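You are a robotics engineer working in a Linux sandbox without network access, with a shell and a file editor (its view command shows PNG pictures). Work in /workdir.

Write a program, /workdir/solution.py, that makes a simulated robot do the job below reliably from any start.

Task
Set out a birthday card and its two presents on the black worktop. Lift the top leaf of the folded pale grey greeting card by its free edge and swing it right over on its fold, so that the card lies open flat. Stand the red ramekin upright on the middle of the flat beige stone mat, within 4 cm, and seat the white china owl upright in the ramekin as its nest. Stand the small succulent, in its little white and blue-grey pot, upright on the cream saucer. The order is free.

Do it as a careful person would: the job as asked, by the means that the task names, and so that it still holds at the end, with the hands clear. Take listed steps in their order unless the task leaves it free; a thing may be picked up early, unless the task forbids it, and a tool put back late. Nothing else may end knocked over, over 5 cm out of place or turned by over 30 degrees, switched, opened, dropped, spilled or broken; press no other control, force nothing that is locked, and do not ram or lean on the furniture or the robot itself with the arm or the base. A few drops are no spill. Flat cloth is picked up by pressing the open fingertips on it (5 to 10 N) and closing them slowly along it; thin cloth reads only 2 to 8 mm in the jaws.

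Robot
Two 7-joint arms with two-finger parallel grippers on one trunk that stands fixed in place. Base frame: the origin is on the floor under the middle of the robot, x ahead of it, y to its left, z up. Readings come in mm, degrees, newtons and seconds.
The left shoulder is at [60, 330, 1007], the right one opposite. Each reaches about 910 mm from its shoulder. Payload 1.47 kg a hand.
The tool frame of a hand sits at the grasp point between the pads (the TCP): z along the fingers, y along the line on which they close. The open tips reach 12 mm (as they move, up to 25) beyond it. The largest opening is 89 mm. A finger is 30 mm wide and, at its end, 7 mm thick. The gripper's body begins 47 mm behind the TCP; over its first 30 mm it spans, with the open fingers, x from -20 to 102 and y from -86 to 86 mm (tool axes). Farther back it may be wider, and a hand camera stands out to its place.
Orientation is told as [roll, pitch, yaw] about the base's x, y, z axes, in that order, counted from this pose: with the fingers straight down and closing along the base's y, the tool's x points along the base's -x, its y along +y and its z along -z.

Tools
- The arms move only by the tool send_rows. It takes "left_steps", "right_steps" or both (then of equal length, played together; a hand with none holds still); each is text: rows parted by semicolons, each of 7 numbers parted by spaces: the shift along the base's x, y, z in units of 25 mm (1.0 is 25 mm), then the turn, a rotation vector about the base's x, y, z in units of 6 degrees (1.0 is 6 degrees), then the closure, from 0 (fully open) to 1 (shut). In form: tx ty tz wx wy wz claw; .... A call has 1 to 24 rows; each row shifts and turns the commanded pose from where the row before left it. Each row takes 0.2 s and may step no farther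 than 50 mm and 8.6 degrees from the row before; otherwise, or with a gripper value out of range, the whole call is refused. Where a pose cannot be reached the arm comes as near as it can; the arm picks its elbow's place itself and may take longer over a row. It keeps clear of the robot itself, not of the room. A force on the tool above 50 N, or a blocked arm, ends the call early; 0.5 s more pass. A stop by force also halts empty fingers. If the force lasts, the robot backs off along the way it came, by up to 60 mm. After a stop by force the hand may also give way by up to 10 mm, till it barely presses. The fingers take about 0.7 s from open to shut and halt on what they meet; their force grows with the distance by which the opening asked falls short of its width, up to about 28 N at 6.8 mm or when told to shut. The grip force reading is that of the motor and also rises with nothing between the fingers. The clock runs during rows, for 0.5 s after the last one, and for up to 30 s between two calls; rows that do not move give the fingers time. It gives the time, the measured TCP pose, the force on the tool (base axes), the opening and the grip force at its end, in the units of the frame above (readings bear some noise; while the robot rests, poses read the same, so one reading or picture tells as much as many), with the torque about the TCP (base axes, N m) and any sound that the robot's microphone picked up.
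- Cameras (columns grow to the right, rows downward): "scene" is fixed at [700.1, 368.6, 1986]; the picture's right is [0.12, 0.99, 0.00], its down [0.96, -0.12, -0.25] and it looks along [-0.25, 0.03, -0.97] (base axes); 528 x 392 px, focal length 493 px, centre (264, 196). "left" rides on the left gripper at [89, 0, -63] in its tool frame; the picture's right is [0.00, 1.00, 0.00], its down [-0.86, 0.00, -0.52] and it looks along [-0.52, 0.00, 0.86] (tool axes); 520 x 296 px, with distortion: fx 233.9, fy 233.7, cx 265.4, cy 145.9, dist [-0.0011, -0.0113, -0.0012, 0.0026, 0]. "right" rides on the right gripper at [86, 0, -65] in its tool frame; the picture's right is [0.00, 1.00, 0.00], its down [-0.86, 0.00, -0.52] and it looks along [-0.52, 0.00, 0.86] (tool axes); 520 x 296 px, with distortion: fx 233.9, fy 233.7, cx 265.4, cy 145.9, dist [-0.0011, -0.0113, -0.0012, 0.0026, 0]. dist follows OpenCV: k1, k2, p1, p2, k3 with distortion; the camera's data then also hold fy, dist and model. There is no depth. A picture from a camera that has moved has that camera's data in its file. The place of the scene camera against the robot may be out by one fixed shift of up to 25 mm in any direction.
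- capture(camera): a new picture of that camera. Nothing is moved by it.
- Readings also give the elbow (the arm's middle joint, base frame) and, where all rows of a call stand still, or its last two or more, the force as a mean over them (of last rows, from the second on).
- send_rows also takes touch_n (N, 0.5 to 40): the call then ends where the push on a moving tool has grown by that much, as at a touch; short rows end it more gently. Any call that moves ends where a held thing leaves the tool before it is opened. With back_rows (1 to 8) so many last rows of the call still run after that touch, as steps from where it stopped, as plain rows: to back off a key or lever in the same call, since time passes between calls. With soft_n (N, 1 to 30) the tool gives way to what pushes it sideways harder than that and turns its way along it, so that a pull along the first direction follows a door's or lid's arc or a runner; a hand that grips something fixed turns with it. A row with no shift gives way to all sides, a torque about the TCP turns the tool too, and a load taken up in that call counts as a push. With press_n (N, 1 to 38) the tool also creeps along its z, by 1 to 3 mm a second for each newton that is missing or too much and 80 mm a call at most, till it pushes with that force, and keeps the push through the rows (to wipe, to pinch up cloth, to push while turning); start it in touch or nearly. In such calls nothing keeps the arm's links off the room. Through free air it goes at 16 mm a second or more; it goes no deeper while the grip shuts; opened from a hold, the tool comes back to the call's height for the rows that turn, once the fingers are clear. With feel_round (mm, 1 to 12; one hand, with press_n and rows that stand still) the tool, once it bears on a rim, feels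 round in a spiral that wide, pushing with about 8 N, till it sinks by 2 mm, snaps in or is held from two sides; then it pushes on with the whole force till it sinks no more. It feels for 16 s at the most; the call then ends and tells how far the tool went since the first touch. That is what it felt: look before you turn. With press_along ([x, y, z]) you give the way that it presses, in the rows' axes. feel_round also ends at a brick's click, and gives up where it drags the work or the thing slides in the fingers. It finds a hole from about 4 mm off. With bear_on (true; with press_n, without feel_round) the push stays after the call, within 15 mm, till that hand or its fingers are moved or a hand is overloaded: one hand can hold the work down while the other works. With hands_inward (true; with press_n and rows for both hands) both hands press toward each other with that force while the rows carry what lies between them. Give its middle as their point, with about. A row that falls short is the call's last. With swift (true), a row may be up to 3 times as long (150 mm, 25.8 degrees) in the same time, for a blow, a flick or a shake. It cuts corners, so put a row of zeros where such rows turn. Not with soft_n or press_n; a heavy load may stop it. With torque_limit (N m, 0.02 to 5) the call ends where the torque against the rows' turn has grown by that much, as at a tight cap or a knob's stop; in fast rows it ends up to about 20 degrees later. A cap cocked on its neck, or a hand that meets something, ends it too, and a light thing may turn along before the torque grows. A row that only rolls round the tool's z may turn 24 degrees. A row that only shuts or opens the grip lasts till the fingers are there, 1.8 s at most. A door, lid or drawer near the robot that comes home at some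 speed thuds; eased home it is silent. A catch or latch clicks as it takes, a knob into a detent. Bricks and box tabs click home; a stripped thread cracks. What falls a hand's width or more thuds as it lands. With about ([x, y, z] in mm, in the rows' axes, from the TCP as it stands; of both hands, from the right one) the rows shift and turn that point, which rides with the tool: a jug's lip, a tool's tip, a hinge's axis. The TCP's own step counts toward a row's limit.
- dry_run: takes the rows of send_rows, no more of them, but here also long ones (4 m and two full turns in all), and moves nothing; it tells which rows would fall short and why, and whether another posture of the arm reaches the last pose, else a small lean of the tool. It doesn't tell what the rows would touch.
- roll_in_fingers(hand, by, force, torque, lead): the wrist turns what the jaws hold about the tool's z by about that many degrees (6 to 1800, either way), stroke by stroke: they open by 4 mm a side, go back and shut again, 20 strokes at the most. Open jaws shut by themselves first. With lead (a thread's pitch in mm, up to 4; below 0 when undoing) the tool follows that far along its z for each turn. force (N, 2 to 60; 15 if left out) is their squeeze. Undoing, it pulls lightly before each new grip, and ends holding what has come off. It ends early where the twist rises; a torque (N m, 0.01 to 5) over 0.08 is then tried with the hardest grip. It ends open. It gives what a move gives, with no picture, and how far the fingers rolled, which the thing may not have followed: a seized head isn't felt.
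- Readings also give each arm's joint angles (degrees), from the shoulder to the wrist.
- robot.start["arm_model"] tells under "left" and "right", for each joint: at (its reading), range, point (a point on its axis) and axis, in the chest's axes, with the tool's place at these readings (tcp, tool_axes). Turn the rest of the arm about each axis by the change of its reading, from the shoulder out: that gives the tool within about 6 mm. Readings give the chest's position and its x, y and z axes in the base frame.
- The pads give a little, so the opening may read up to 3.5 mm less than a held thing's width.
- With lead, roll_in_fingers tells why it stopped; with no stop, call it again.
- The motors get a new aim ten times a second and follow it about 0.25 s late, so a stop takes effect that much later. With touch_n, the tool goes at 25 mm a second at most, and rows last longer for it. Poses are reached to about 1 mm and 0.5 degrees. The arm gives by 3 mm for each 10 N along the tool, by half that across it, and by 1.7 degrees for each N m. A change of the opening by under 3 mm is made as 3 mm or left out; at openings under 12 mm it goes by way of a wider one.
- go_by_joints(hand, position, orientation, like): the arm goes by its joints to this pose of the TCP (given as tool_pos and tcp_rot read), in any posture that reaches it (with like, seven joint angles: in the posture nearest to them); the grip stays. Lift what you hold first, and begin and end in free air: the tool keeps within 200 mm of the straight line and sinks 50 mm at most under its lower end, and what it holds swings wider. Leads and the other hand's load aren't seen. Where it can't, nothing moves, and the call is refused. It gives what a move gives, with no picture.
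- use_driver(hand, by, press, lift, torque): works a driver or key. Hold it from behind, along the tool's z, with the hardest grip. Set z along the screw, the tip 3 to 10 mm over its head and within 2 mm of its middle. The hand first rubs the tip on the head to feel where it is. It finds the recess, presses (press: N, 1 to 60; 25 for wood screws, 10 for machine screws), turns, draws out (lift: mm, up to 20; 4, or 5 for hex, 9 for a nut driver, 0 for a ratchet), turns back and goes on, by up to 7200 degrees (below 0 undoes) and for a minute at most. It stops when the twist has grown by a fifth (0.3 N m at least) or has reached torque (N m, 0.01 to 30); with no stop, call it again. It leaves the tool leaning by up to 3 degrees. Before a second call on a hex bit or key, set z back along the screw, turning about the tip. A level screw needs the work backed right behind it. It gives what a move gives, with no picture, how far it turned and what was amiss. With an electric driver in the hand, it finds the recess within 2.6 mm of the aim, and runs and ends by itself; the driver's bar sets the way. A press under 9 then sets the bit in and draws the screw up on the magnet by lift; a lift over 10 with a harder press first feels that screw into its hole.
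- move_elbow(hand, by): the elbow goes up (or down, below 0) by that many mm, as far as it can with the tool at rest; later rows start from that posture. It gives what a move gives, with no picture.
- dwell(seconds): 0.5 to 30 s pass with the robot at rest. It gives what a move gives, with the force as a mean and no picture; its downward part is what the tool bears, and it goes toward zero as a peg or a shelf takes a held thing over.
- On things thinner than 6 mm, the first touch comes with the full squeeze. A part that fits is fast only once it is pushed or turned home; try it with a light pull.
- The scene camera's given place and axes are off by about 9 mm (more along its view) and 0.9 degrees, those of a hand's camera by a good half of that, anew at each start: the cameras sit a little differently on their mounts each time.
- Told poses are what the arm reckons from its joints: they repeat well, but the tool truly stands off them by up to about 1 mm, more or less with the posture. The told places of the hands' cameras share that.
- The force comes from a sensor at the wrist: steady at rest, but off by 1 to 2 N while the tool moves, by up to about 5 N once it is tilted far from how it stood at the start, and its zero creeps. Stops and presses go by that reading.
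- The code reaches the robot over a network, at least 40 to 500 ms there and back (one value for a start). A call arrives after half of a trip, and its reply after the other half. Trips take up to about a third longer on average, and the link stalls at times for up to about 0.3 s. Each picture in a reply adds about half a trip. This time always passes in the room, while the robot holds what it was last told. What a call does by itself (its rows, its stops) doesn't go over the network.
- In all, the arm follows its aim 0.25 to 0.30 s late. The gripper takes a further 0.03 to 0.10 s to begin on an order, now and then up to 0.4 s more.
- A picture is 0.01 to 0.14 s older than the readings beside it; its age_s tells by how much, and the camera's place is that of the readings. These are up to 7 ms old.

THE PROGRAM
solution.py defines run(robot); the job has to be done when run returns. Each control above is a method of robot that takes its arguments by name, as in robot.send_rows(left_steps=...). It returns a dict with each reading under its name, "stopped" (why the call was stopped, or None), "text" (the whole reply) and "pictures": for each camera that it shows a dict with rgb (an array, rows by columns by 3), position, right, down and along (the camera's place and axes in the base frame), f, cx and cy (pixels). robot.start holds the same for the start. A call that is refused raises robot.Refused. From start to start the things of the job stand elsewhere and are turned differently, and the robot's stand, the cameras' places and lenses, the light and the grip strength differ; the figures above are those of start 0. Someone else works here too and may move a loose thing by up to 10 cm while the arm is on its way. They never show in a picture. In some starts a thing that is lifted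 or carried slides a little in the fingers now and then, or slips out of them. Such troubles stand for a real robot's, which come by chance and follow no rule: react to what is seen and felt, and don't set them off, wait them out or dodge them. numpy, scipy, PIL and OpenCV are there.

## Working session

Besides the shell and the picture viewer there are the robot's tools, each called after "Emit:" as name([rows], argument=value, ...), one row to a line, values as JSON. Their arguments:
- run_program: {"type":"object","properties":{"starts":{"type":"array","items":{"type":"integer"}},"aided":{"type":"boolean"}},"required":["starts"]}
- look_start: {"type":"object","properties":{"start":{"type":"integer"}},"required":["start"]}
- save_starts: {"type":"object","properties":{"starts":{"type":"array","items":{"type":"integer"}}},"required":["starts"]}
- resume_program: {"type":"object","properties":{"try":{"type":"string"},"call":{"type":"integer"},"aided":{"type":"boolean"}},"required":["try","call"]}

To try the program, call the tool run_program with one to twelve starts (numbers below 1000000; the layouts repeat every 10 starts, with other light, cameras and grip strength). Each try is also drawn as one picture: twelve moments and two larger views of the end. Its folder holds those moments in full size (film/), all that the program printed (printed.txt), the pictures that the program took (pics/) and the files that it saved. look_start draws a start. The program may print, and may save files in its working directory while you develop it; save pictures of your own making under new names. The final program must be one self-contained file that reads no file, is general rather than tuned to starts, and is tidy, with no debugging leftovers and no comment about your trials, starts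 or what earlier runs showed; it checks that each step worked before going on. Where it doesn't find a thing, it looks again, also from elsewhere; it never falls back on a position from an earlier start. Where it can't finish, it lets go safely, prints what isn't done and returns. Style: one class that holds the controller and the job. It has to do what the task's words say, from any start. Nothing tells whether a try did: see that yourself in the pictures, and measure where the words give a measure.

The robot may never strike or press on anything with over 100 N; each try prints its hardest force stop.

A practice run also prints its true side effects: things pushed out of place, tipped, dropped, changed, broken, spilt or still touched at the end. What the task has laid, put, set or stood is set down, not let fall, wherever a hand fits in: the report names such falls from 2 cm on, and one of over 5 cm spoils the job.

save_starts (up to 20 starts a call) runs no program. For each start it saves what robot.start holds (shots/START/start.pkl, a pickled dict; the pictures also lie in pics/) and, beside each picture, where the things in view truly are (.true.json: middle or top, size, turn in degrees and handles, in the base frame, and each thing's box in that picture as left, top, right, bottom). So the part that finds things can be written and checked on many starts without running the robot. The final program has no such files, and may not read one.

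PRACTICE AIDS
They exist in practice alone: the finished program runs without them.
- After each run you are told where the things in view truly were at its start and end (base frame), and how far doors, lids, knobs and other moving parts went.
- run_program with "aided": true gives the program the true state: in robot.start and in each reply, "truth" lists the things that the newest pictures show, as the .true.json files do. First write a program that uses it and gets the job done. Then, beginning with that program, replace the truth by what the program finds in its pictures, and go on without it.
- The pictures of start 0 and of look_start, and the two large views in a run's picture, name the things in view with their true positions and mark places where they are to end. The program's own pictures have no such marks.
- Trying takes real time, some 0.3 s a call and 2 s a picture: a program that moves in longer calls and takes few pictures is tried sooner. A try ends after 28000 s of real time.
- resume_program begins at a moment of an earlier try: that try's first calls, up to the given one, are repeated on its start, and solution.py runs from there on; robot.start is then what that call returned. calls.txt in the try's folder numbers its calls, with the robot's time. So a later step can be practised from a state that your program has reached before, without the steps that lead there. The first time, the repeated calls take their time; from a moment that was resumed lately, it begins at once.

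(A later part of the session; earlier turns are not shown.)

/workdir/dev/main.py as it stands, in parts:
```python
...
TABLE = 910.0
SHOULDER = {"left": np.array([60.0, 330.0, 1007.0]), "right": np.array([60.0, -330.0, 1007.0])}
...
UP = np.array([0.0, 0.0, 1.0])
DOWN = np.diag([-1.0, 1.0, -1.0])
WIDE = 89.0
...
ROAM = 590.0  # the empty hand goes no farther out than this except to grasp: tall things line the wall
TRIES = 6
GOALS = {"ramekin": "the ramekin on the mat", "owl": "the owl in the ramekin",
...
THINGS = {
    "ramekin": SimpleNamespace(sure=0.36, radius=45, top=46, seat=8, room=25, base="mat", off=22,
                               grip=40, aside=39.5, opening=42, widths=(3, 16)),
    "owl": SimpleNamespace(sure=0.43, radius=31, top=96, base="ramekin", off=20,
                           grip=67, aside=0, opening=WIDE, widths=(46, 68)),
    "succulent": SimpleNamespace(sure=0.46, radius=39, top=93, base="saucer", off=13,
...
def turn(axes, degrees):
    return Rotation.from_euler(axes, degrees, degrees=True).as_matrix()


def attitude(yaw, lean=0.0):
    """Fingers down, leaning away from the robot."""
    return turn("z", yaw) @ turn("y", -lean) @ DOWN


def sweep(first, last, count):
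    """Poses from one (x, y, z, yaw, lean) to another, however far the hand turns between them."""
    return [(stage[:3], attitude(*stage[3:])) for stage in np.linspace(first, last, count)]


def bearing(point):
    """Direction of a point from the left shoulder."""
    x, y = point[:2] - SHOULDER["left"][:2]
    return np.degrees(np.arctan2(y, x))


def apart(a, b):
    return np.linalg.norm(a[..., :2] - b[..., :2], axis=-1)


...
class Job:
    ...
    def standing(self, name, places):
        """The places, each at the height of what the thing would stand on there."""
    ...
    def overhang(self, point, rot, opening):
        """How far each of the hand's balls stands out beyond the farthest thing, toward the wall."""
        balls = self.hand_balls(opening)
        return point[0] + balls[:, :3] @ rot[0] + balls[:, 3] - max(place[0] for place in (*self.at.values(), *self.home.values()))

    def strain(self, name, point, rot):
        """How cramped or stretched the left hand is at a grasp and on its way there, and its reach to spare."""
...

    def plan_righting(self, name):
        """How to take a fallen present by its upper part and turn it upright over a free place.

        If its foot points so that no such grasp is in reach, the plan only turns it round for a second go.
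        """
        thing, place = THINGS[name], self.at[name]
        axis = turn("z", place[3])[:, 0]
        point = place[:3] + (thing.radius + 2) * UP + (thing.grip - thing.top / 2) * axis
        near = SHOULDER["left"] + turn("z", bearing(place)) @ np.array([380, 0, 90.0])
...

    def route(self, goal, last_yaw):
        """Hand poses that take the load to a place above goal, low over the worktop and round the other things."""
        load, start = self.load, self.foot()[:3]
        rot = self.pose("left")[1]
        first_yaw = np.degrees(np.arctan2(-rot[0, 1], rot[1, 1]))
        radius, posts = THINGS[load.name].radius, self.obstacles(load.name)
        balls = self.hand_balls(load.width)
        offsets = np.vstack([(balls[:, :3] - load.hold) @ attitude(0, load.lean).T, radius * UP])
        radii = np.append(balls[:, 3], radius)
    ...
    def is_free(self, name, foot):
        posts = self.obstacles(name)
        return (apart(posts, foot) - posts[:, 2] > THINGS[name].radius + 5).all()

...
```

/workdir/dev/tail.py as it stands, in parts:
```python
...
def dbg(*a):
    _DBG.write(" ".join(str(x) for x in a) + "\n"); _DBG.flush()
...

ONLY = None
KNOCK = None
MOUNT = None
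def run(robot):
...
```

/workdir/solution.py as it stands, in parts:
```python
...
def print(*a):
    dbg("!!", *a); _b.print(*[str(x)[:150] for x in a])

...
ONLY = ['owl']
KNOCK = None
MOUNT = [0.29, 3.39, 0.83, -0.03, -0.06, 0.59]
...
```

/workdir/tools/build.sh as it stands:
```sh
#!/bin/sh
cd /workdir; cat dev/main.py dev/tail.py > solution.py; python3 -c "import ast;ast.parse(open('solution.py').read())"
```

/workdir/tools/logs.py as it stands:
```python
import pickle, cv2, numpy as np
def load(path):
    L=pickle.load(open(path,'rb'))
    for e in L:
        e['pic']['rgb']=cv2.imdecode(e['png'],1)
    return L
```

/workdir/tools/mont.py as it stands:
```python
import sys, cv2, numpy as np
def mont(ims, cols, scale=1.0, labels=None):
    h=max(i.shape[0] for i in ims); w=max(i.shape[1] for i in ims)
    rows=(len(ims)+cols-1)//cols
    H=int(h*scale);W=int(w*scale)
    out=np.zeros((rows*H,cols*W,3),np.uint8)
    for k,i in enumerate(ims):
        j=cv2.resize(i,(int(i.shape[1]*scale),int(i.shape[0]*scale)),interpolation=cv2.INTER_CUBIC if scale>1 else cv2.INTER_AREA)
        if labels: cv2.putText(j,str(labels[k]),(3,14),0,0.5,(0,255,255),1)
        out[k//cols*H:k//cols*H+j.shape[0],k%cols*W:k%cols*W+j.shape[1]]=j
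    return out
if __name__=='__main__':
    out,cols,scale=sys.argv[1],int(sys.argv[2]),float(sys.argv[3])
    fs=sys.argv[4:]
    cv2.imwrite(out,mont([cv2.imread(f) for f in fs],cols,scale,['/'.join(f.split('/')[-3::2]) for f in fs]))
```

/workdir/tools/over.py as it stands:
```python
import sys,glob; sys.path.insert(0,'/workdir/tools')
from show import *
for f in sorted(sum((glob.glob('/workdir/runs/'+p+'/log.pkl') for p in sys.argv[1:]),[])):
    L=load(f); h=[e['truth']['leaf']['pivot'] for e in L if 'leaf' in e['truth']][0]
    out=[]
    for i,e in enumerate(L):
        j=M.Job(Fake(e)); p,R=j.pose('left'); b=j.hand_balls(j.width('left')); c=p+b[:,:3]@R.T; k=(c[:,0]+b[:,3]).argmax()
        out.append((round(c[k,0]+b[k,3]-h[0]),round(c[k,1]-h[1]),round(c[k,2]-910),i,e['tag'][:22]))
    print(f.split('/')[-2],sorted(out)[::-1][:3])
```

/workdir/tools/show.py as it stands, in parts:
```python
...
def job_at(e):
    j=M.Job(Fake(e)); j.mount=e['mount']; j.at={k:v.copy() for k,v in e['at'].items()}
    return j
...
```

```bash
cd /workdir; python3 - <<'EOF'
s=open('dev/main.py').read()
def rep(a,b,n=1):
    global s
    assert s.count(a)==n,(s.count(a),a)
    s=s.replace(a,b)
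rep('''def attitude(yaw, lean=0.0):
    """Fingers down, leaning away from the robot."""
    return turn("z", yaw) @ turn("y", -lean) @ DOWN
''','''def attitude(yaw, lean, roll=0.0):
    """Fingers down, then leaning ahead (which lowers the camera) and to the left, all turned by yaw."""
    return turn("yxz", [-lean, roll, yaw]) @ DOWN
''')
rep('''(x, y, z, yaw, lean) to another''','''(x, y, z, yaw, lean, roll) to another''')
a=s.index('    def plan_righting(self'); b=s.index('    def route(self')
s=s[:a]+'''    def rightings(self, name):
        """Ways to take a fallen present by its upper part and turn it upright over a free place.

        The ways without a rise only turn it round, with its foot away from the robot, for a second go.
        """
        thing, place = THINGS[name], self.at[name]
        axis = turn("z", place[3])[:, 0]
        centre = place[:3] + thing.radius * UP + (thing.grip - thing.top / 2) * axis
        near = SHOULDER["left"] + turn("z", bearing(place)) @ np.array([380, 0, 90.0])
        known = np.array(list(self.at.values()))
        shifts = sorted(itertools.product(range(-150, 151, 50), repeat=2), key=np.linalg.norm)
        feet = [self.standing(name, (place + [*shift, 0, 0, 0]).clip(known.min(0), known.max(0))) for shift in shifts]
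        feet = [foot for foot in feet if self.is_free(name, foot)][:7]
        for flip, roll, (slant, rise) in itertools.product((0, 180), (0, -15, 15), ((40, 90), (52, 90), (0, 0), (-20, 0))):
            sign = 1 if flip else -1
            first = bearing(place) - (bearing(place) - place[3] - flip) % 360, sign * slant, roll
            point, rot = centre + (9 if roll else 3) * UP, attitude(*first)
            hover = point - 90 * rot[:, 2]
            if max(self.overhang(p, rot, WIDE)[-3:].max() for p in (point, hover)) > 60:
                continue
            hold = (centre - point) @ rot + (-thing.grip * axis if rise else place[:3] - centre) @ attitude(*first[:2])
            approach = sweep([*near, bearing(place) - 40, 0, 0], [*near, *first], 4)
            approach += [(np.array([hover[0] - 50, hover[1], TABLE + 150]), rot), (hover, rot)]
            for foot, aim in itertools.product(feet, (-90, -60, -30, 30, 60, 90)):
                last = bearing(foot) - (aim + flip + 180 - 2 * rise) % 360, sign * (slant - rise), 0
                goal = foot[:3] - attitude(*last) @ hold
                turning = sweep([*point + 30 * UP, *first], [*goal + 20 * UP, *last], 7)
                poses = [(point, rot), *turning, (goal, attitude(*last))]
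                strains = [self.strain(name, *pose)[0] for pose in poses[::2]]
                cost = sum(strains) / 2 + 0.1 * (apart(foot, place) + abs(last[0] - first[0])) + abs(roll) / 2
                if max(strains) < 120 and max(self.overhang(*pose, WIDE)[-3:].max() for pose in poses) <= 60:
                    yield SimpleNamespace(cost=cost + (0 if rise else 90 + 0.3 * abs(aim)),
                                          approach=approach, poses=poses, hold=hold, lean=last[1])

    def plan_righting(self, name):
        for plan in sorted(self.rightings(name), key=lambda plan: plan.cost)[:40]:
            rows = self.rows("left", plan.approach + plan.poses, 999, 180)
            if "fall short" not in self.robot.dry_run(left_steps=";".join(rows))["text"]:
                return plan
        raise RuntimeError(f"the fallen {name} is out of reach")

'''+s[b:]
open('dev/main.py','w').write(s)
EOF
cat > /tmp/pr.py <<'EOF'
import sys,time; sys.path.insert(0,'/workdir/tools')
from show import *
from main import *
np.set_printoptions(suppress=True,precision=0,linewidth=200)
L=load('/workdir/runs/019_start74/log.pkl')
e=[e for e in L if 'put' in e['tag']][1]
j=job_at(e); j.home={'owl':np.array([644,514,910,0,0.])}
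print(attitude(20,30)-turn('z',20)@turn('y',-30)@DOWN, attitude(0,0,15)[:,2].round(2).tolist())
for xy in ((646,647),(560,600),(620,500),(480,690)):
  for h in range(-77,283,45):
    j.at['owl']=np.array([*xy,910,h,90.]); t=time.time()
    P=sorted(j.rightings('owl'),key=lambda p:p.cost)
    if not P: print(xy,h,'none'); continue
    p=P[0]; print(xy,h,len(P),round(p.cost),'z0',(p.poses[0][1][:,2]*100),'z1',p.poses[-1][1][:,2]*100,p.poses[-1][0],'lean',p.lean,f'{time.time()-t:.1f}s')
EOF
python3 /tmp/pr.py
sh tools/build.sh; M=$(grep -m1 "^mount" runs/014_start74/dbg.txt | sed 's/mount \(\[[^]]*\]\).*/\1/'); sed -i "s/^MOUNT = None/MOUNT = $M/; s/^ONLY = None/ONLY = ['owl']/; s/^TRIES = 6/TRIES = 3/" solution.py
```

```text
[[ 0.  0.  0.]
 [ 0. -0.  0.]
 [ 0.  0.  0.]] [0.0, 0.26, -0.97]
(646, 647) -77 136 48 z0 [  5.  67. -74.] z1 [ 64. -42. -64.] [590. 604. 977.] lean 50 3.4s
(646, 647) -32 79 143 z0 [ 29. -18. -94.] z1 [ 15. -31. -94.] [604. 580. 944.] lean 20 2.8s
(646, 647) 13 52 147 z0 [ 28.  31. -91.] z1 [ 15. -31. -94.] [607. 581. 950.] lean 20 2.6s
(646, 647) 58 71 172 z0 [ 22. -14. -97.] z1 [   0.    0. -100.] [577. 600. 950.] lean 0 2.2s
(646, 647) 103 64 155 z0 [ 25.   6. -97.] z1 [   0.    0. -100.] [577. 600. 950.] lean 0 5.3s
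(646, 647) 148 278 27 z0 [ 75. -28. -59.] z1 [  4.  61. -79.] [598. 588. 977.] lean 38 4.7s
(646, 647) 193 296 31 z0 [ 73.  33. -59.] z1 [ 34.  51. -79.] [593. 588. 977.] lean 38 6.0s
(646, 647) 238 254 45 z0 [ 28.  75. -59.] z1 [ 34.  51. -79.] [593. 588. 977.] lean 38 5.9s
(560, 600) -77 666 2 z0 [-14.  63. -77.] z1 [ 36. -67. -64.] [559. 603. 977.] lean 50 6.4s
(560, 600) -32 472 108 z0 [   0.    0. -100.] z1 [   0.    0. -100.] [550. 584. 944.] lean 0 3.8s
(560, 600) 13 478 120 z0 [ -6.  25. -97.] z1 [   0.    0. -100.] [552. 583. 950.] lean 0 3.6s
(560, 600) 58 471 116 z0 [   0.    0. -100.] z1 [   0.    0. -100.] [541. 552. 944.] lean 0 4.6s
(560, 600) 103 653 11 z0 [ 33. -73. -59.] z1 [  2.  62. -79.] [562. 591. 977.] lean 38 7.2s
(560, 600) 148 885 16 z0 [ 75. -28. -59.] z1 [  2.  62. -79.] [562. 591. 977.] lean 38 8.1s
(560, 600) 193 736 10 z0 [ 63.  14. -77.] z1 [  2.  77. -64.] [560. 597. 977.] lean 50 7.1s
(560, 600) 238 881 6 z0 [ 34.  55. -77.] z1 [ 36. -67. -64.] [559. 603. 977.] lean 50 7.7s
(620, 500) -77 366 27 z0 [  5.  67. -74.] z1 [ 24. -73. -64.] [569. 509. 977.] lean 50 4.2s
(620, 500) -32 311 115 z0 [ 29. -18. -94.] z1 [-23. -26. -94.] [557. 486. 944.] lean 20 3.3s
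(620, 500) 13 281 118 z0 [ 33.   8. -94.] z1 [-23. -26. -94.] [557. 486. 944.] lean 20 3.3s
(620, 500) 58 291 128 z0 [ 22. -14. -97.] z1 [   0.    0. -100.] [552. 506. 950.] lean 0 3.5s
(620, 500) 103 490 10 z0 [ 18. -77. -62.] z1 [-19.  58. -79.] [571. 497. 977.] lean 38 6.5s
(620, 500) 148 581 9 z0 [ 67. -42. -62.] z1 [-19.  58. -79.] [571. 497. 977.] lean 38 4.6s
(620, 500) 193 665 15 z0 [ 63.  14. -77.] z1 [ 24. -73. -64.] [569. 503. 977.] lean 50 5.2s
(620, 500) 238 573 10 z0 [ 34.  55. -77.] z1 [ 24. -73. -64.] [569. 503. 977.] lean 50 5.4s
(480, 690) -77 924 17 z0 [ -2.  80. -59.] z1 [ 37. -50. -79.] [477. 648. 977.] lean 38 7.7s
(480, 690) -32 584 16 z0 [-44.  51. -74.] z1 [ 70. -31. -64.] [473. 646. 977.] lean 50 4.0s
(480, 690) 13 501 124 z0 [ -6.  25. -97.] z1 [   0.    0. -100.] [427. 671. 950.] lean 0 4.3s
(480, 690) 58 501 132 z0 [   0.    0. -100.] z1 [   0.    0. -100.] [412. 685. 944.] lean 0 6.2s
(480, 690) 103 624 15 z0 [ 34. -58. -74.] z1 [-19.  74. -64.] [434. 682. 977.] lean 50 7.3s
(480, 690) 148 918 16 z0 [ 75. -28. -59.] z1 [-43.  44. -79.] [438. 685. 977.] lean 38 7.3s
(480, 690) 193 924 21 z0 [ 73.  33. -59.] z1 [-43.  44. -79.] [438. 685. 977.] lean 38 7.9s
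(480, 690) 238 924 12 z0 [ 34.  55. -77.] z1 [ 45. -62. -64.] [478. 642. 977.] lean -50 7.8s
```

Emit:
resume_program(try="014_start74", call=76, aided=true)

```text
start 74: the program ran to its end; ended at 339 s after 87 calls; force stops 0; side effects: none; picture: runs/020_start74/film.png
truly, at the start (base frame, mm): greeting card back leaf middle [400.0, 195.0, 951.0], turned to 31.9 degrees (shut 0.0, open 180.0); ramekin middle [454.0, 468.0, 933.0], turned 129.0 degrees; stone plant mat middle [570.0, 798.0, 914.0], turned 15.0 degrees; white china owl middle [644.0, 514.0, 958.0], turned 93.0 degrees; ramekin top [454.0, 468.0, 918.0], turned 129.0 degrees; small succulent middle [537.0, 212.0, 956.0], turned -53.0 degrees; saucer top [525.0, 13.0, 916.0], turned -11.0 degrees; saucer middle [525.0, 13.0, 920.0], turned -11.0 degrees; greeting card middle [400.0, 207.0, 910.0], turned 0.0 degrees; front left hob knob middle [360.0, -205.0, 862.0], turned to 0.0 degrees (shut 0.0, open -270.0); rear left hob knob middle [360.0, -275.0, 862.0], turned to 0.0 degrees (shut 0.0, open -270.0)
truly, at the end (base frame, mm): greeting card back leaf middle [400.0, 195.0, 951.0], turned to 31.9 degrees (shut 0.0, open 180.0); ramekin middle [570.0, 797.0, 941.0], turned 128.0 degrees; stone plant mat middle [570.0, 798.0, 914.0], turned 15.0 degrees; white china owl middle [568.0, 797.0, 974.0], turned 115.0 degrees; small succulent middle [537.0, 212.0, 956.0], turned -53.0 degrees; saucer top [525.0, 13.0, 916.0], turned -11.0 degrees; greeting card middle [400.0, 207.0, 910.0], turned 0.0 degrees; scone middle [688.0, -318.0, 985.0]; scone middle [743.0, -383.0, 1064.0]; scone middle [729.0, -346.0, 1024.0]; rear right hob knob middle [360.0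, -345.0, 862.0], turned to 0.0 degrees (shut 0.0, open -270.0); rear left hob knob middle [360.0, -275.0, 862.0], turned to 0.0 degrees (shut 0.0, open -270.0); front right hob knob middle [360.0, -415.0, 862.0], turned to 0.0 degrees (shut 0.0, open -270.0); scone middle [728.0, -386.0, 985.0]; front left hob knob middle [360.0, -205.0, 862.0], turned to 0.0 degrees (shut 0.0, open -270.0); scone middle [754.0, -424.0, 1024.0]
truly, parts that move: greeting card back leaf turns from 0 (shut) to 180 (open) degrees: 31.9 at the start, 31.9 to 31.9 on the way, 31.9 at the end; front left hob knob turns from 0 (shut) to -270 (open) degrees: 0 at the start, 0 to 0 on the way, 0 at the end; rear left hob knob turns from 0 (shut) to -270 (open) degrees: 0 at the start, 0 to 0 on the way, 0 at the end; rear right hob knob turns from 0 (shut) to -270 (open) degrees: 0 at the start, 0 to 0 on the way, 0 at the end; front right hob knob turns from 0 (shut) to -270 (open) degrees: 0 at the start, 0 to 0 on the way, 0 at the end
All done.
```

```bash
cd /workdir; grep -v "spot\|cand\|survey" runs/020_start74/dbg.txt | cut -c1-230 | sed -n 10,60p; python3 tools/over.py '020_*'; cp dev/main.py dev/main_v4.py; sh tools/build.sh; sed -i "s/^KNOCK = None/KNOCK = ('owl', None)/; s/^ONLY = None/ONLY = ['ramekin', 'owl']/; s/^TRIES = 6/TRIES = 4/" solution.py
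```

```text
#14 t=231.2 view<inspect<find<put [ 589.2  640.7 1132. ] j3 -19.6
    posture owl [646.  647.2 910.  -76.9  90. ] 0.74 true {'name': 'white china owl', 'centre': [646.0, 648.0, 940.0], 'size': [62.0, 62.0, 96.0], 'yaw': -3.0, 'tilt': 93, 'foot_top_z': [901.0, 979.0]}
    dry every row is in reach
righting owl [646.  646.9 910.  -76.8  90. ] [([650.0, 628.0, 950.0], [19.0, 38.0, -64.0]), ([590.0, 604.0, 977.0], [0.0, -50.0, -34.0])] [35, 30, 23, 13, 1, 0, 0, 0, 0] 2.6s
#15 t=245.4 confirm<stand_up<put<attempt [ 646.1  568.  1015.9] j3 -5.2
#16 t=251.4 confirm<grasp<stand_up<put [650.  628.8 949.2] j3 -8.2
    elbow [245.1, 368.9, 1236.8] [41.1, -332.1, 1303.9] [-9.7, 29.2, -8.1, 90.5, -46.0, 54.0, 118.6] [19.4, 38.7, -64.2] [-0.1, 0.0, -0.4] 56.0
    elbow [237.0, 367.0, 1244.2] [41.1, -332.1, 1303.9] [-9.7, 27.2, -7.8, 88.7, -44.5, 56.5, 115.2] [19.3, 38.6, -64.7] [-0.3, 0.3, -1.9] 56.0
    elbow [237.0, 367.0, 1244.2] [41.1, -332.1, 1303.9] [-9.7, 27.2, -7.9, 88.7, -44.5, 56.4, 115.3] [19.4, 38.6, -64.7] [-0.3, 0.2, -1.9] 56.0
    elbow [229.9, 382.9, 1245.0] [41.1, -332.1, 1303.9] [-16.3, 26.7, -3.7, 84.4, -27.3, 60.2, 105.9] [13.6, 24.3, -63.7] [-0.5, 0.3, -1.8] 56.0
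    elbow [229.9, 382.9, 1245.0] [41.1, -332.1, 1303.9] [-16.3, 26.7, -3.7, 84.4, -27.2, 60.2, 105.8] [13.6, 24.2, -63.7] [-0.6, 0.4, -1.7] 56.0
    elbow [220.8, 400.1, 1247.8] [41.1, -332.1, 1303.9] [-23.3, 25.9, -0.3, 82.3, -11.7, 63.0, 99.4] [10.2, 9.8, -60.7] [-0.7, 0.2, -1.9] 56.0
    elbow [221.1, 398.9, 1248.0] [41.1, -332.1, 1303.9] [-23.3, 25.9, -0.4, 82.4, -11.8, 63.0, 99.4] [10.2, 9.8, -60.7] [-0.6, 0.1, -1.9] 56.0
    elbow [207.8, 413.1, 1252.0] [41.1, -332.1, 1303.9] [-30.1, 24.6, 2.3, 83.0, 3.3, 64.6, 95.4] [7.3, -4.8, -55.7] [0.0, -0.1, -1.9] 56.0
    elbow [207.8, 413.1, 1252.0] [41.1, -332.1, 1303.9] [-30.1, 24.6, 2.3, 83.0, 3.3, 64.6, 95.3] [7.4, -4.8, -55.7] [-0.2, 0.1, -1.8] 56.0
    elbow [189.1, 423.0, 1258.0] [41.1, -332.1, 1303.9] [-37.3, 22.3, 4.7, 87.4, 19.4, 63.8, 90.4] [5.2, -20.0, -49.8] [0.2, -0.2, -2.0] 56.0
    elbow [189.9, 422.9, 1257.9] [41.1, -332.1, 1303.9] [-37.3, 22.3, 4.7, 87.4, 19.3, 63.8, 90.4] [5.2, -19.9, -49.9] [0.1, -0.2, -1.9] 56.0
    elbow [166.8, 425.0, 1267.9] [41.1, -332.1, 1303.9] [-43.9, 18.6, 6.7, 96.0, 37.3, 60.7, 83.6] [3.2, -35.4, -42.3] [-0.2, 0.0, -2.2] 56.0
    elbow [166.8, 425.0, 1267.9] [41.1, -332.1, 1303.9] [-43.9, 18.6, 6.7, 96.0, 37.2, 60.7, 83.6] [3.2, -35.3, -42.4] [-0.2, 0.1, -2.3] 56.0
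    elbow [148.2, 421.1, 1275.8] [41.1, -332.1, 1303.9] [-49.2, 15.1, 8.2, 105.3, 56.2, 59.2, 74.8] [-0.1, -49.9, -33.3] [-0.1, -0.2, -1.7] 56.0
    elbow [152.0, 424.8, 1274.1] [41.1, -332.1, 1303.9] [-49.0, 16.3, 8.2, 106.2, 57.1, 57.8, 72.8] [-0.1, -49.9, -33.3] [0.0, 0.0, -0.7] 56.0
    lower owl 2.5 err [-2.1 -1.5  1.5] F [0.0, 0.0, -0.7] w 56.0 tilt 3
#17 t=287.2 view<inspect<find<stand_up [ 556.2  591.4 1138.1] j3 -1.5
grasp owl (20, 0) [  0.2 139.9   1.8] [23.3 33.  -2.5]
#18 t=290.5 confirm<pick<put<attempt [ 560.1  599.2 1074.5] j3 -1.9
#19 t=296.3 confirm<grasp<pick<put [597.  600.8 977. ] j3 -1.3
#20 t=300.8 watch_load<watch_load<carry<put [ 597.2  601.8 1000.8] j3 -1.9
    load owl slid 0 h 23 err [4.7 1.1 0.4] tilt 1 w 56.0 F [0.0, 0.2, -2.7]
#21 t=304.1 watch_load<watch_load<carry<put [ 595.8  651.5 1002.4] j3 -3.2
    load owl slid 6.0 h 19 err [ 6.   0.2 -5.9] tilt 0 w 56.0 F [0.1, 0.5, -2.0]
#22 t=307.8 watch_load<watch_load<carry<put [ 566.5  726.6 1055.3] j3 -6.1
    load owl slid 43.5 h 34 err [ 3.7  0.7 -5.6] tilt 1 w 53.2 F [0.1, -0.4, -1.8]
#23 t=311.5 watch_load<watch_load<carry<put [ 566.   797.9 1093.5] j3 -6.5
    load owl slid 43.5 h 73 err [ 3.3 -0.5 -5.3] tilt 2 w 53.2 F [0.1, 0.0, -1.8]
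    lower owl -5.0 err [ 3.6  0.6 -5. ] F [0.3, 0.4, -0.3] w 53.2 tilt 2
#24 t=322.4 view<inspect<find<put [ 505.8  769.9 1143.5] j3 -10.8
!! All done.
END t 338.3 pictures 28 cpu 37
020_start74 [(330, 468, 108, 16, 'confirm<grasp<stand_up'), (326, 407, 175, 15, 'confirm<stand_up<put<a'), (235, 512, 318, 14, 'view<inspect<find<put')]
```

Emit:
run_program(starts=[81,86,89,87], aided=true)

```text
start 81: the program ran to its end; ended at 318 s after 178 calls; force stops 0; side effects: none; picture: runs/021_start81/film.png
truly, at the start (base frame, mm): greeting card back leaf middle [400.0, 145.0, 951.0], turned to 31.9 degrees (shut 0.0, open 180.0); ramekin middle [398.0, 358.0, 933.0], turned 103.0 degrees; stone plant mat middle [532.0, 660.0, 914.0], turned -159.0 degrees; white china owl middle [533.0, 457.0, 958.0], turned -88.0 degrees; ramekin top [398.0, 358.0, 918.0], turned 103.0 degrees; small succulent middle [544.0, 308.0, 956.0], turned -143.0 degrees; saucer top [617.0, -29.0, 916.0], turned 58.0 degrees; greeting card middle [400.0, 157.0, 910.0], turned 0.0 degrees; saucer middle [617.0, -29.0, 920.0], turned 58.0 degrees; two-tone candle jar middle [777.0, 511.0, 965.0], turned -90.0 degrees
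truly, at the end (base frame, mm): greeting card back leaf middle [400.0, 145.0, 951.0], turned to 31.9 degrees (shut 0.0, open 180.0); ramekin middle [533.0, 659.0, 941.0], turned 124.0 degrees; stone plant mat middle [532.0, 660.0, 914.0], turned -159.0 degrees; white china owl middle [533.0, 659.0, 974.0], turned -50.0 degrees; ramekin top [533.0, 659.0, 926.0], turned 124.0 degrees; small succulent middle [552.0, 308.0, 956.0], turned -147.0 degrees; saucer top [617.0, -29.0, 916.0], turned 58.0 degrees; scone middle [688.0, -368.0, 985.0]; greeting card middle [400.0, 157.0, 910.0], turned 0.0 degrees; scone middle [729.0, -396.0, 1024.0]; rear left hob knob middle [360.0, -325.0, 862.0], turned to 0.0 degrees (shut 0.0, open -270.0); scone middle [743.0, -433.0, 1064.0]; rear right hob knob middle [360.0, -395.0, 862.0], turned to 0.0 degrees (shut 0.0, open -270.0); front left hob knob middle [360.0, -255.0, 862.0], turned to 0.0 degrees (shut 0.0, open -270.0); front right hob knob middle [360.0, -465.0, 862.0], turned to 0.0 degrees (shut 0.0, open -270.0); scone middle [728.0, -436.0, 985.0]
truly, parts that move: greeting card back leaf turns from 0 (shut) to 180 (open) degrees: 31.9 at the start, 31.9 to 31.9 on the way, 31.9 at the end; rear left hob knob turns from 0 (shut) to -270 (open) degrees: 0 at the start, 0 to 0 on the way, 0 at the end; rear right hob knob turns from 0 (shut) to -270 (open) degrees: 0 at the start, 0 to 0 on the way, 0 at the end; front left hob knob turns from 0 (shut) to -270 (open) degrees: 0 at the start, 0 to 0 on the way, 0 at the end; front right hob knob turns from 0 (shut) to -270 (open) degrees: 0 at the start, 0 to 0 on the way, 0 at the end; left unit top drawer slides from 0 (shut) to 420 (open) mm: 0 at the start, 0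 to 0 on the way, 0 at the end; star lamp button slides from 0 (shut) to 4 (open) mm: -0 at the start, -0 to -0 on the way, -0 at the end
Trouble: the fingers touched something on their way round the owl
Trouble: the fingers touched something on their way round the owl
All done.

start 86: the program ran to its end; ended at 291 s after 137 calls; force stops 0; side effects: none; picture: runs/021_start86/film.png
truly, at the start (base frame, mm): greeting card back leaf middle [450.0, 195.0, 951.0], turned to 31.9 degrees (shut 0.0, open 180.0); ramekin middle [433.0, 464.0, 933.0], turned -164.0 degrees; stone plant mat middle [342.0, 651.0, 914.0], turned -159.0 degrees; white china owl middle [558.0, 452.0, 958.0], turned 159.0 degrees; ramekin top [433.0, 464.0, 918.0], turned -164.0 degrees; small succulent middle [704.0, 395.0, 956.0], turned 90.0 degrees; saucer top [661.0, 237.0, 916.0], turned 34.0 degrees; greeting card middle [450.0, 207.0, 910.0], turned 0.0 degrees; front left hob knob middle [410.0, -205.0, 862.0], turned to 0.0 degrees (shut 0.0, open -270.0); rear left hob knob middle [410.0, -275.0, 862.0], turned to 0.0 degrees (shut 0.0, open -270.0); saucer middle [661.0, 237.0, 920.0], turned 34.0 degrees
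truly, at the end (base frame, mm): greeting card back leaf middle [450.0, 195.0, 951.0], turned to 31.9 degrees (shut 0.0, open 180.0); ramekin middle [344.0, 649.0, 941.0], turned -163.0 degrees; stone plant mat middle [342.0, 651.0, 914.0], turned -159.0 degrees; white china owl middle [344.0, 649.0, 974.0], turned 174.0 degrees; small succulent middle [704.0, 395.0, 956.0], turned 90.0 degrees; saucer top [661.0, 237.0, 916.0], turned 34.0 degrees; greeting card middle [450.0, 207.0, 910.0], turned 0.0 degrees; rear right hob knob middle [410.0, -345.0, 862.0], turned to 0.0 degrees (shut 0.0, open -270.0); rear left hob knob middle [410.0, -275.0, 862.0], turned to 0.0 degrees (shut 0.0, open -270.0); front right hob knob middle [410.0, -415.0, 862.0], turned to 0.0 degrees (shut 0.0, open -270.0); front left hob knob middle [410.0, -205.0, 862.0], turned to 0.0 degrees (shut 0.0, open -270.0); scone middle [738.0, -318.0, 985.0]; saucer middle [661.0, 237.0, 920.0], turned 34.0 degrees; top left oven knob middle [410.0, -505.0, 862.0], turned to 0.0 degrees (shut 0.0, open 270.0); scone middle [793.0, -383.0, 1064.0]; scone middle [779.0, -346.0, 1024.0]
truly, parts that move: greeting card back leaf turns from 0 (shut) to 180 (open) degrees: 31.9 at the start, 31.9 to 31.9 on the way, 31.9 at the end; front left hob knob turns from 0 (shut) to -270 (open) degrees: 0 at the start, 0 to 0 on the way, 0 at the end; rear left hob knob turns from 0 (shut) to -270 (open) degrees: 0 at the start, 0 to 0 on the way, 0 at the end; rear right hob knob turns from 0 (shut) to -270 (open) degrees: 0 at the start, 0 to 0 on the way, 0 at the end; front right hob knob turns from 0 (shut) to -270 (open) degrees: 0 at the start, 0 to 0 on the way, 0 at the end; top left oven knob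 turns from 0 (shut) to 270 (open) degrees: 0 at the start, 0 to 0 on the way, 0 at the end; left unit top drawer slides from 0 (shut) to 420 (open) mm: 0 at the start, 0 to 0 on the way, 0 at the end
All done.

start 89: the program ran to its end; ended at 205 s after 115 calls; force stops 0; side effects: none; picture: runs/021_start89/film.png
truly, at the start (base frame, mm): greeting card back leaf middle [400.0, 195.0, 951.0], turned to 31.9 degrees (shut 0.0, open 180.0); ramekin middle [355.0, 439.0, 933.0], turned -84.0 degrees; stone plant mat middle [294.0, 657.0, 914.0], turned -134.0 degrees; white china owl middle [613.0, 461.0, 958.0], turned 170.0 degrees; ramekin top [355.0, 439.0, 918.0], turned -84.0 degrees; small succulent middle [572.0, 194.0, 956.0], turned -89.0 degrees; saucer top [533.0, 12.0, 916.0], turned -98.0 degrees; saucer middle [533.0, 12.0, 920.0], turned -98.0 degrees; greeting card middle [400.0, 207.0, 910.0], turned 0.0 degrees; front left hob knob middle [360.0, -205.0, 862.0], turned to 0.0 degrees (shut 0.0, open -270.0)
truly, at the end (base frame, mm): greeting card back leaf middle [400.0, 195.0, 951.0], turned to 31.9 degrees (shut 0.0, open 180.0); ramekin middle [293.0, 655.0, 941.0], turned -79.0 degrees; stone plant mat middle [294.0, 657.0, 914.0], turned -134.0 degrees; white china owl middle [292.0, 656.0, 974.0], turned -175.0 degrees; small succulent middle [572.0, 194.0, 956.0], turned -89.0 degrees; saucer top [533.0, 12.0, 916.0], turned -98.0 degrees; greeting card middle [400.0, 207.0, 910.0], turned 0.0 degrees; scone middle [688.0, -318.0, 985.0]; scone middle [743.0, -383.0, 1064.0]; scone middle [729.0, -346.0, 1024.0]; rear right hob knob middle [360.0, -345.0, 862.0], turned to 0.0 degrees (shut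 0.0, open -270.0); rear left hob knob middle [360.0, -275.0, 862.0], turned to 0.0 degrees (shut 0.0, open -270.0); front right hob knob middle [360.0, -415.0, 862.0], turned to 0.0 degrees (shut 0.0, open -270.0); scone middle [728.0, -386.0, 985.0]; front left hob knob middle [360.0, -205.0, 862.0], turned to 0.0 degrees (shut 0.0, open -270.0); scone middle [754.0, -424.0, 1024.0]
truly, parts that move: greeting card back leaf turns from 0 (shut) to 180 (open) degrees: 31.9 at the start, 31.9 to 31.9 on the way, 31.9 at the end; front left hob knob turns from 0 (shut) to -270 (open) degrees: 0 at the start, 0 to 0 on the way, 0 at the end; rear right hob knob turns from 0 (shut) to -270 (open) degrees: 0 at the start, 0 to 0 on the way, 0 at the end; rear left hob knob turns from 0 (shut) to -270 (open) degrees: 0 at the start, 0 to 0 on the way, 0 at the end; front right hob knob turns from 0 (shut) to -270 (open) degrees: 0 at the start, 0 to 0 on the way, 0 at the end; star lamp button slides from 0 (shut) to 4 (open) mm: -0 at the start, -0 to -0 on the way, -0 at the end; left unit top drawer slides from 0 (shut) to 420 (open) mm: 0 at the start, 0 to 0 on the way, 0 at the end
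All done.

start 87: the program ran to its end; ended at 265 s after 146 calls; force stops 0; side effects: none; picture: runs/021_start87/film.png
truly, at the start (base frame, mm): greeting card back leaf middle [450.0, 145.0, 951.0], turned to 31.9 degrees (shut 0.0, open 180.0); ramekin middle [474.0, 419.0, 933.0], turned -47.0 degrees; stone plant mat middle [479.0, 677.0, 914.0], turned -150.0 degrees; white china owl middle [633.0, 412.0, 958.0], turned -78.0 degrees; ramekin top [474.0, 419.0, 918.0], turned -47.0 degrees; small succulent middle [720.0, 246.0, 956.0], turned -108.0 degrees; saucer top [643.0, 27.0, 916.0], turned 62.0 degrees; greeting card middle [450.0, 157.0, 910.0], turned 0.0 degrees
truly, at the end (base frame, mm): greeting card back leaf middle [450.0, 145.0, 951.0], turned to 31.9 degrees (shut 0.0, open 180.0); ramekin middle [479.0, 675.0, 941.0], turned -34.0 degrees; stone plant mat middle [479.0, 677.0, 914.0], turned -150.0 degrees; white china owl middle [480.0, 676.0, 974.0], turned -20.0 degrees; ramekin top [479.0, 675.0, 926.0], turned -34.0 degrees; small succulent middle [720.0, 246.0, 956.0], turned -108.0 degrees; saucer top [643.0, 27.0, 916.0], turned 62.0 degrees; greeting card middle [450.0, 157.0, 910.0], turned 0.0 degrees; rear left hob knob middle [410.0, -325.0, 862.0], turned to 0.0 degrees (shut 0.0, open -270.0); rear right hob knob middle [410.0, -395.0, 862.0], turned to 0.0 degrees (shut 0.0, open -270.0); front left hob knob middle [410.0, -255.0, 862.0], turned to 0.0 degrees (shut 0.0, open -270.0); front right hob knob middle [410.0, -465.0, 862.0], turned to 0.0 degrees (shut 0.0, open -270.0); scone middle [738.0, -368.0, 985.0]; scone middle [779.0, -396.0, 1024.0]; scone middle [793.0, -433.0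, 1064.0]; top left oven knob middle [410.0, -555.0, 862.0], turned to 0.0 degrees (shut 0.0, open 270.0)
truly, parts that move: greeting card back leaf turns from 0 (shut) to 180 (open) degrees: 31.9 at the start, 31.9 to 31.9 on the way, 31.9 at the end; rear left hob knob turns from 0 (shut) to -270 (open) degrees: 0 at the start, 0 to 0 on the way, 0 at the end; rear right hob knob turns from 0 (shut) to -270 (open) degrees: 0 at the start, 0 to 0 on the way, 0 at the end; front left hob knob turns from 0 (shut) to -270 (open) degrees: 0 at the start, 0 to 0 on the way, 0 at the end; front right hob knob turns from 0 (shut) to -270 (open) degrees: 0 at the start, 0 to 0 on the way, 0 at the end; top left oven knob turns from 0 (shut) to 270 (open) degrees: 0 at the start, 0 to 0 on the way, 0 at the end; star lamp button slides from 0 (shut) to 4 (open) mm: -0 at the start, -0 to -0 on the way, -0 at the end; left unit top drawer slides from 0 (shut) to 420 (open) mm: 0 at the start, 0 to 0 on the way, 0 at the end
All done.
```

```bash
cd /workdir; for s in 81 86 89 87; do echo == $s; grep "posture\|righting\|dry\|!! MOVED\|Trouble\|lower\|^grasp\|END" runs/021_start$s/dbg.txt | cut -c1-210 | head -24; done; python3 tools/over.py '021_*'
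```

```text
== 81
!! MOVED owl [533.0, 457.0, 958.0] -88.0 -> [494.0, 395.0, 940.0] -33.0 t 83.3 tcp [517.6, 437.8, 1005.3]
    posture owl [ 495.1  391.9  910.  -132.2   90. ] 0.64 true {'name': 'white china owl', 'centre': [496.0, 393.0, 940.0], 'size': [62.0, 62.0, 96.0], 'yaw': -30.0, 'tilt': 93, 'foot_top_z': [899.0, 981.0]}
    posture owl [ 494.8  392.1  910.  -133.1   90. ] 0.64 true {'name': 'white china owl', 'centre': [496.0, 393.0, 940.0], 'size': [62.0, 62.0, 96.0], 'yaw': -30.0, 'tilt': 93, 'foot_top_z': [899.0, 981.0]}
grasp ramekin (0, -1) [  2.  270.8 -20.2] [13.4 89.2  0. ]
    lower ramekin 1.4 err [-1.9  1.1 -0.6] F [-0.4, 0.4, -1.0] w 7.5 tilt 3
    posture owl [ 493.9  391.1  910.  -134.1   90. ] 0.66 true {'name': 'white china owl', 'centre': [496.0, 393.0, 940.0], 'size': [62.0, 62.0, 96.0], 'yaw': -30.0, 'tilt': 93, 'foot_top_z': [899.0, 981.0]}
    dry every row is in reach
righting owl [ 494.1  391.2  910.  -134.1   90. ] [([481.0, 378.0, 944.0], [0.0, 52.0, -134.0]), ([443.0, 444.0, 977.0], [-0.0, -38.0, -74.0])] [64, 64, 37, 0, 0, 0, 0, 0, 0] 6.3s
!! Trouble: the fingers touched something on their way round the owl
    posture owl [ 494.2  391.4  910.  -134.1   90. ] 0.66 true {'name': 'white china owl', 'centre': [496.0, 393.0, 940.0], 'size': [62.0, 62.0, 96.0], 'yaw': -30.0, 'tilt': 93, 'foot_top_z': [899.0, 981.0]}
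    dry every row is in reach
righting owl [ 494.4  391.4  910.  -134.3   90. ] [([481.0, 378.0, 944.0], [0.0, 52.0, -134.0]), ([444.0, 444.0, 977.0], [-0.0, -38.0, -74.0])] [50, 50, 21, 0, 0, 0, 0, 0, 0] 7.5s
!! Trouble: the fingers touched something on their way round the owl
    posture owl [ 494.2  391.5  910.  -134.1   90. ] 0.65 true {'name': 'white china owl', 'centre': [496.0, 393.0, 940.0], 'size': [62.0, 62.0, 96.0], 'yaw': -30.0, 'tilt': 93, 'foot_top_z': [899.0, 981.0]}
    dry every row is in reach
righting owl [ 494.2  391.5  910.  -134.1   90. ] [([481.0, 378.0, 944.0], [0.0, 52.0, -134.0]), ([443.0, 444.0, 977.0], [-0.0, -38.0, -74.0])] [47, 47, 17, 0, 0, 0, 0, 0, 0] 7.2s
    lower owl 4.8 err [0.1 1.4 3.8] F [-1.7, 1.7, 0.9] w 56.4 tilt 3
grasp owl (0, 0) [  0.9 200.1  -8.6] [16.4 50.9 -0.2]
    lower owl 0.2 err [0.6 0.9 0.2] F [-0.2, 0.6, 0.5] w 56.1 tilt 0
END t 317.9 pictures 64 cpu 74
== 86
!! MOVED owl [558.0, 452.0, 958.0] 159.0 -> [570.0, 521.0, 940.0] 169.0 t 95.7 tcp [563.3, 476.7, 1004.6]
    posture owl [569.9 523.1 910.   76.9  90. ] 0.69 true {'name': 'white china owl', 'centre': [570.0, 521.0, 940.0], 'size': [62.0, 62.0, 96.0], 'yaw': 169.0, 'tilt': 93, 'foot_top_z': [900.0, 980.0]}
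    posture owl [569.9 523.1 910.   78.8  90. ] 0.64 true {'name': 'white china owl', 'centre': [570.0, 521.0, 940.0], 'size': [62.0, 62.0, 96.0], 'yaw': 169.0, 'tilt': 93, 'foot_top_z': [900.0, 980.0]}
grasp ramekin (0, -1) [  0.5 231.2  -5.3] [ 13.6 214.8  -1.2]
    lower ramekin 1.6 err [-2.9  0.5 -0.4] F [-0.4, -0.1, -2.5] w 8.0 tilt 3
    posture owl [569.9 522.8 910.   77.8  90. ] 0.64 true {'name': 'white china owl', 'centre': [570.0, 521.0, 940.0], 'size': [62.0, 62.0, 96.0], 'yaw': 169.0, 'tilt': 93, 'foot_top_z': [900.0, 980.0]}
    dry every row is in reach
righting owl [569.9 522.8 910.   78.2  90. ] [([574.0, 541.0, 950.0], [-19.0, 38.0, 66.0]), ([571.0, 514.0, 977.0], [0.0, -50.0, 81.0])] [7, 34, 0, 0, 0, 0, 0, 0, 0] 6.8s
    lower owl 2.0 err [-2.4 -1.2  1. ] F [-0.2, -0.6, -0.4] w 56.5 tilt 3
grasp owl (0, 0) [ 0.4 83.9 -4.4] [ 16.6 168.6  -1.7]
    lower owl -0.2 err [ 1.2  0.5 -0.2] F [-0.4, 0.2, -0.5] w 55.6 tilt 0
END t 290.6 pictures 48 cpu 53
== 89
!! MOVED owl [613.0, 461.0, 958.0] 170.0 -> [667.0, 405.0, 958.0] 168.0 t 90.3 tcp [608.4, 485.5, 1005.0]
grasp ramekin (0, -1) [  0.5 286.4  -4.8] [ 13.5 234.6  -0.6]
    lower ramekin 0.9 err [ 0.6  0.4 -0.1] F [0.1, 0.5, -0.7] w 8.3 tilt 2
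grasp owl (20, 0) [  1.8 128.8 -17.9] [ 23.2 248.2  -0.7]
    lower owl 0.4 err [1.9 0.6 0.4] F [0.6, 0.1, 0.5] w 56.2 tilt 0
END t 204.6 pictures 48 cpu 45
== 87
!! MOVED owl [633.0, 412.0, 958.0] -78.0 -> [592.0, 347.0, 940.0] -29.0 t 85.1 tcp [616.9, 392.3, 1006.1]
    posture owl [ 590.1  346.9  910.  -122.8   90. ] 0.67 true {'name': 'white china owl', 'centre': [592.0, 347.0, 940.0], 'size': [62.0, 62.0, 96.0], 'yaw': -29.0, 'tilt': 93, 'foot_top_z': [894.0, 987.0]}
    posture owl [ 589.9  346.9  910.  -124.7   90. ] 0.66 true {'name': 'white china owl', 'centre': [592.0, 347.0, 940.0], 'size': [62.0, 62.0, 96.0], 'yaw': -29.0, 'tilt': 93, 'foot_top_z': [894.0, 987.0]}
grasp ramekin (0, -1) [  1.3 211.5 -12.8] [ 13.5 118.7  -0.3]
    lower ramekin 1.5 err [-1.3  0.6 -0.5] F [0.0, 0.0, -1.7] w 8.3 tilt 3
    posture owl [ 589.9  346.4  910.  -123.8   90. ] 0.66 true {'name': 'white china owl', 'centre': [592.0, 347.0, 940.0], 'size': [62.0, 62.0, 96.0], 'yaw': -29.0, 'tilt': 93, 'foot_top_z': [894.0, 987.0]}
    dry every row is in reach
righting owl [ 589.8  346.4  910.  -123.2   90. ] [([579.0, 331.0, 944.0], [-0.0, 40.0, -123.0]), ([590.0, 349.0, 977.0], [0.0, -50.0, -88.0])] [0, 0, 0, 0, 0, 0, 0, 0, 0] 5.1s
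    lower owl 4.1 err [-0.1  2.   3.1] F [-0.2, 1.6, -2.0] w 56.0 tilt 3
grasp owl (0, 0) [  2.3  97.9 -23.2] [16.5 78.8 -0.5]
    lower owl 0.2 err [-0.3  0.5  0.2] F [0.0, 0.1, 0.5] w 56.3 tilt 1
END t 264.6 pictures 53 cpu 57
021_start81 [(251, -17, 250, 12, 'view<inspect<find<atte'), (196, 576, 230, 59, 'watch_load<watch_load<'), (194, 537, 159, 32, 'watch_load<watch_load<')]
021_start86 [(203, 437, 109, 37, 'confirm<grasp<stand_up'), (201, 255, 318, 13, 'view<inspect<find<atte'), (198, 498, 175, 36, 'confirm<stand_up<put<a')]
021_start87 [(204, 323, 296, 22, 'view<inspect<find<atte'), (204, 30, 255, 12, 'view<inspect<find<atte'), (202, 327, 319, 17, 'view<inspect<find<knoc')]
021_start89 [(303, 317, 61, 37, 'confirm<grasp<pick<put'), (300, 301, 79, 38, 'watch_load<watch_load<'), (269, 330, 160, 36, 'confirm<pick<put<attem')]
```

```bash
cd /workdir; python3 tools/show.py runs/020_start74 20 21 22 23
```

```text
(no output)
```

View /workdir/view/a.png

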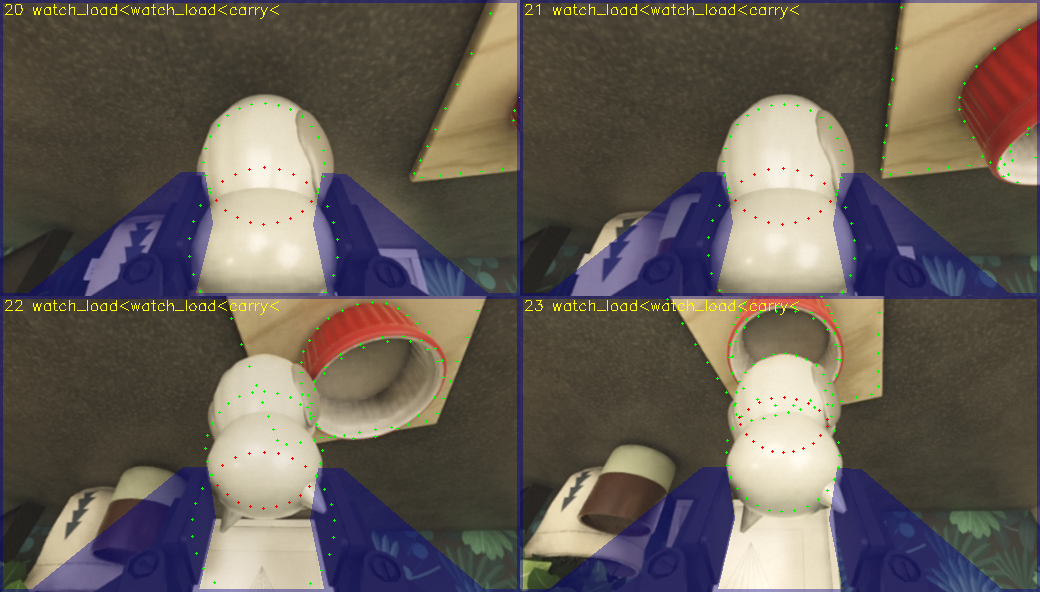

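```bash
cd /workdir; python3 - <<'EOF'
s=open('dev/main.py').read()
a='''cost = sum(strains) / 2 + 0.1 *'''
assert s.count(a)==1
s=s.replace(a,'''cost = strains[0] + sum(strains) / 2 + 0.1 *''')
open('dev/main.py','w').write(s)
EOF
sh tools/build.sh; cat > tools/sum.sh <<'EOF'
#!/bin/sh
for d in /workdir/runs/$1_*; do echo "== $(basename $d) $(tail -1 $d/dbg.txt)"; grep "!! MOVED\|Trouble\|posture\|righting\|Not done\|elbow\|slid [1-9]" $d/dbg.txt | cut -c1-150 | awk '!(/slid/ && s==$4) {print} /slid/ {s=$4}' | head -${2:-10}; done
EOF
```

```text
(no output)
```

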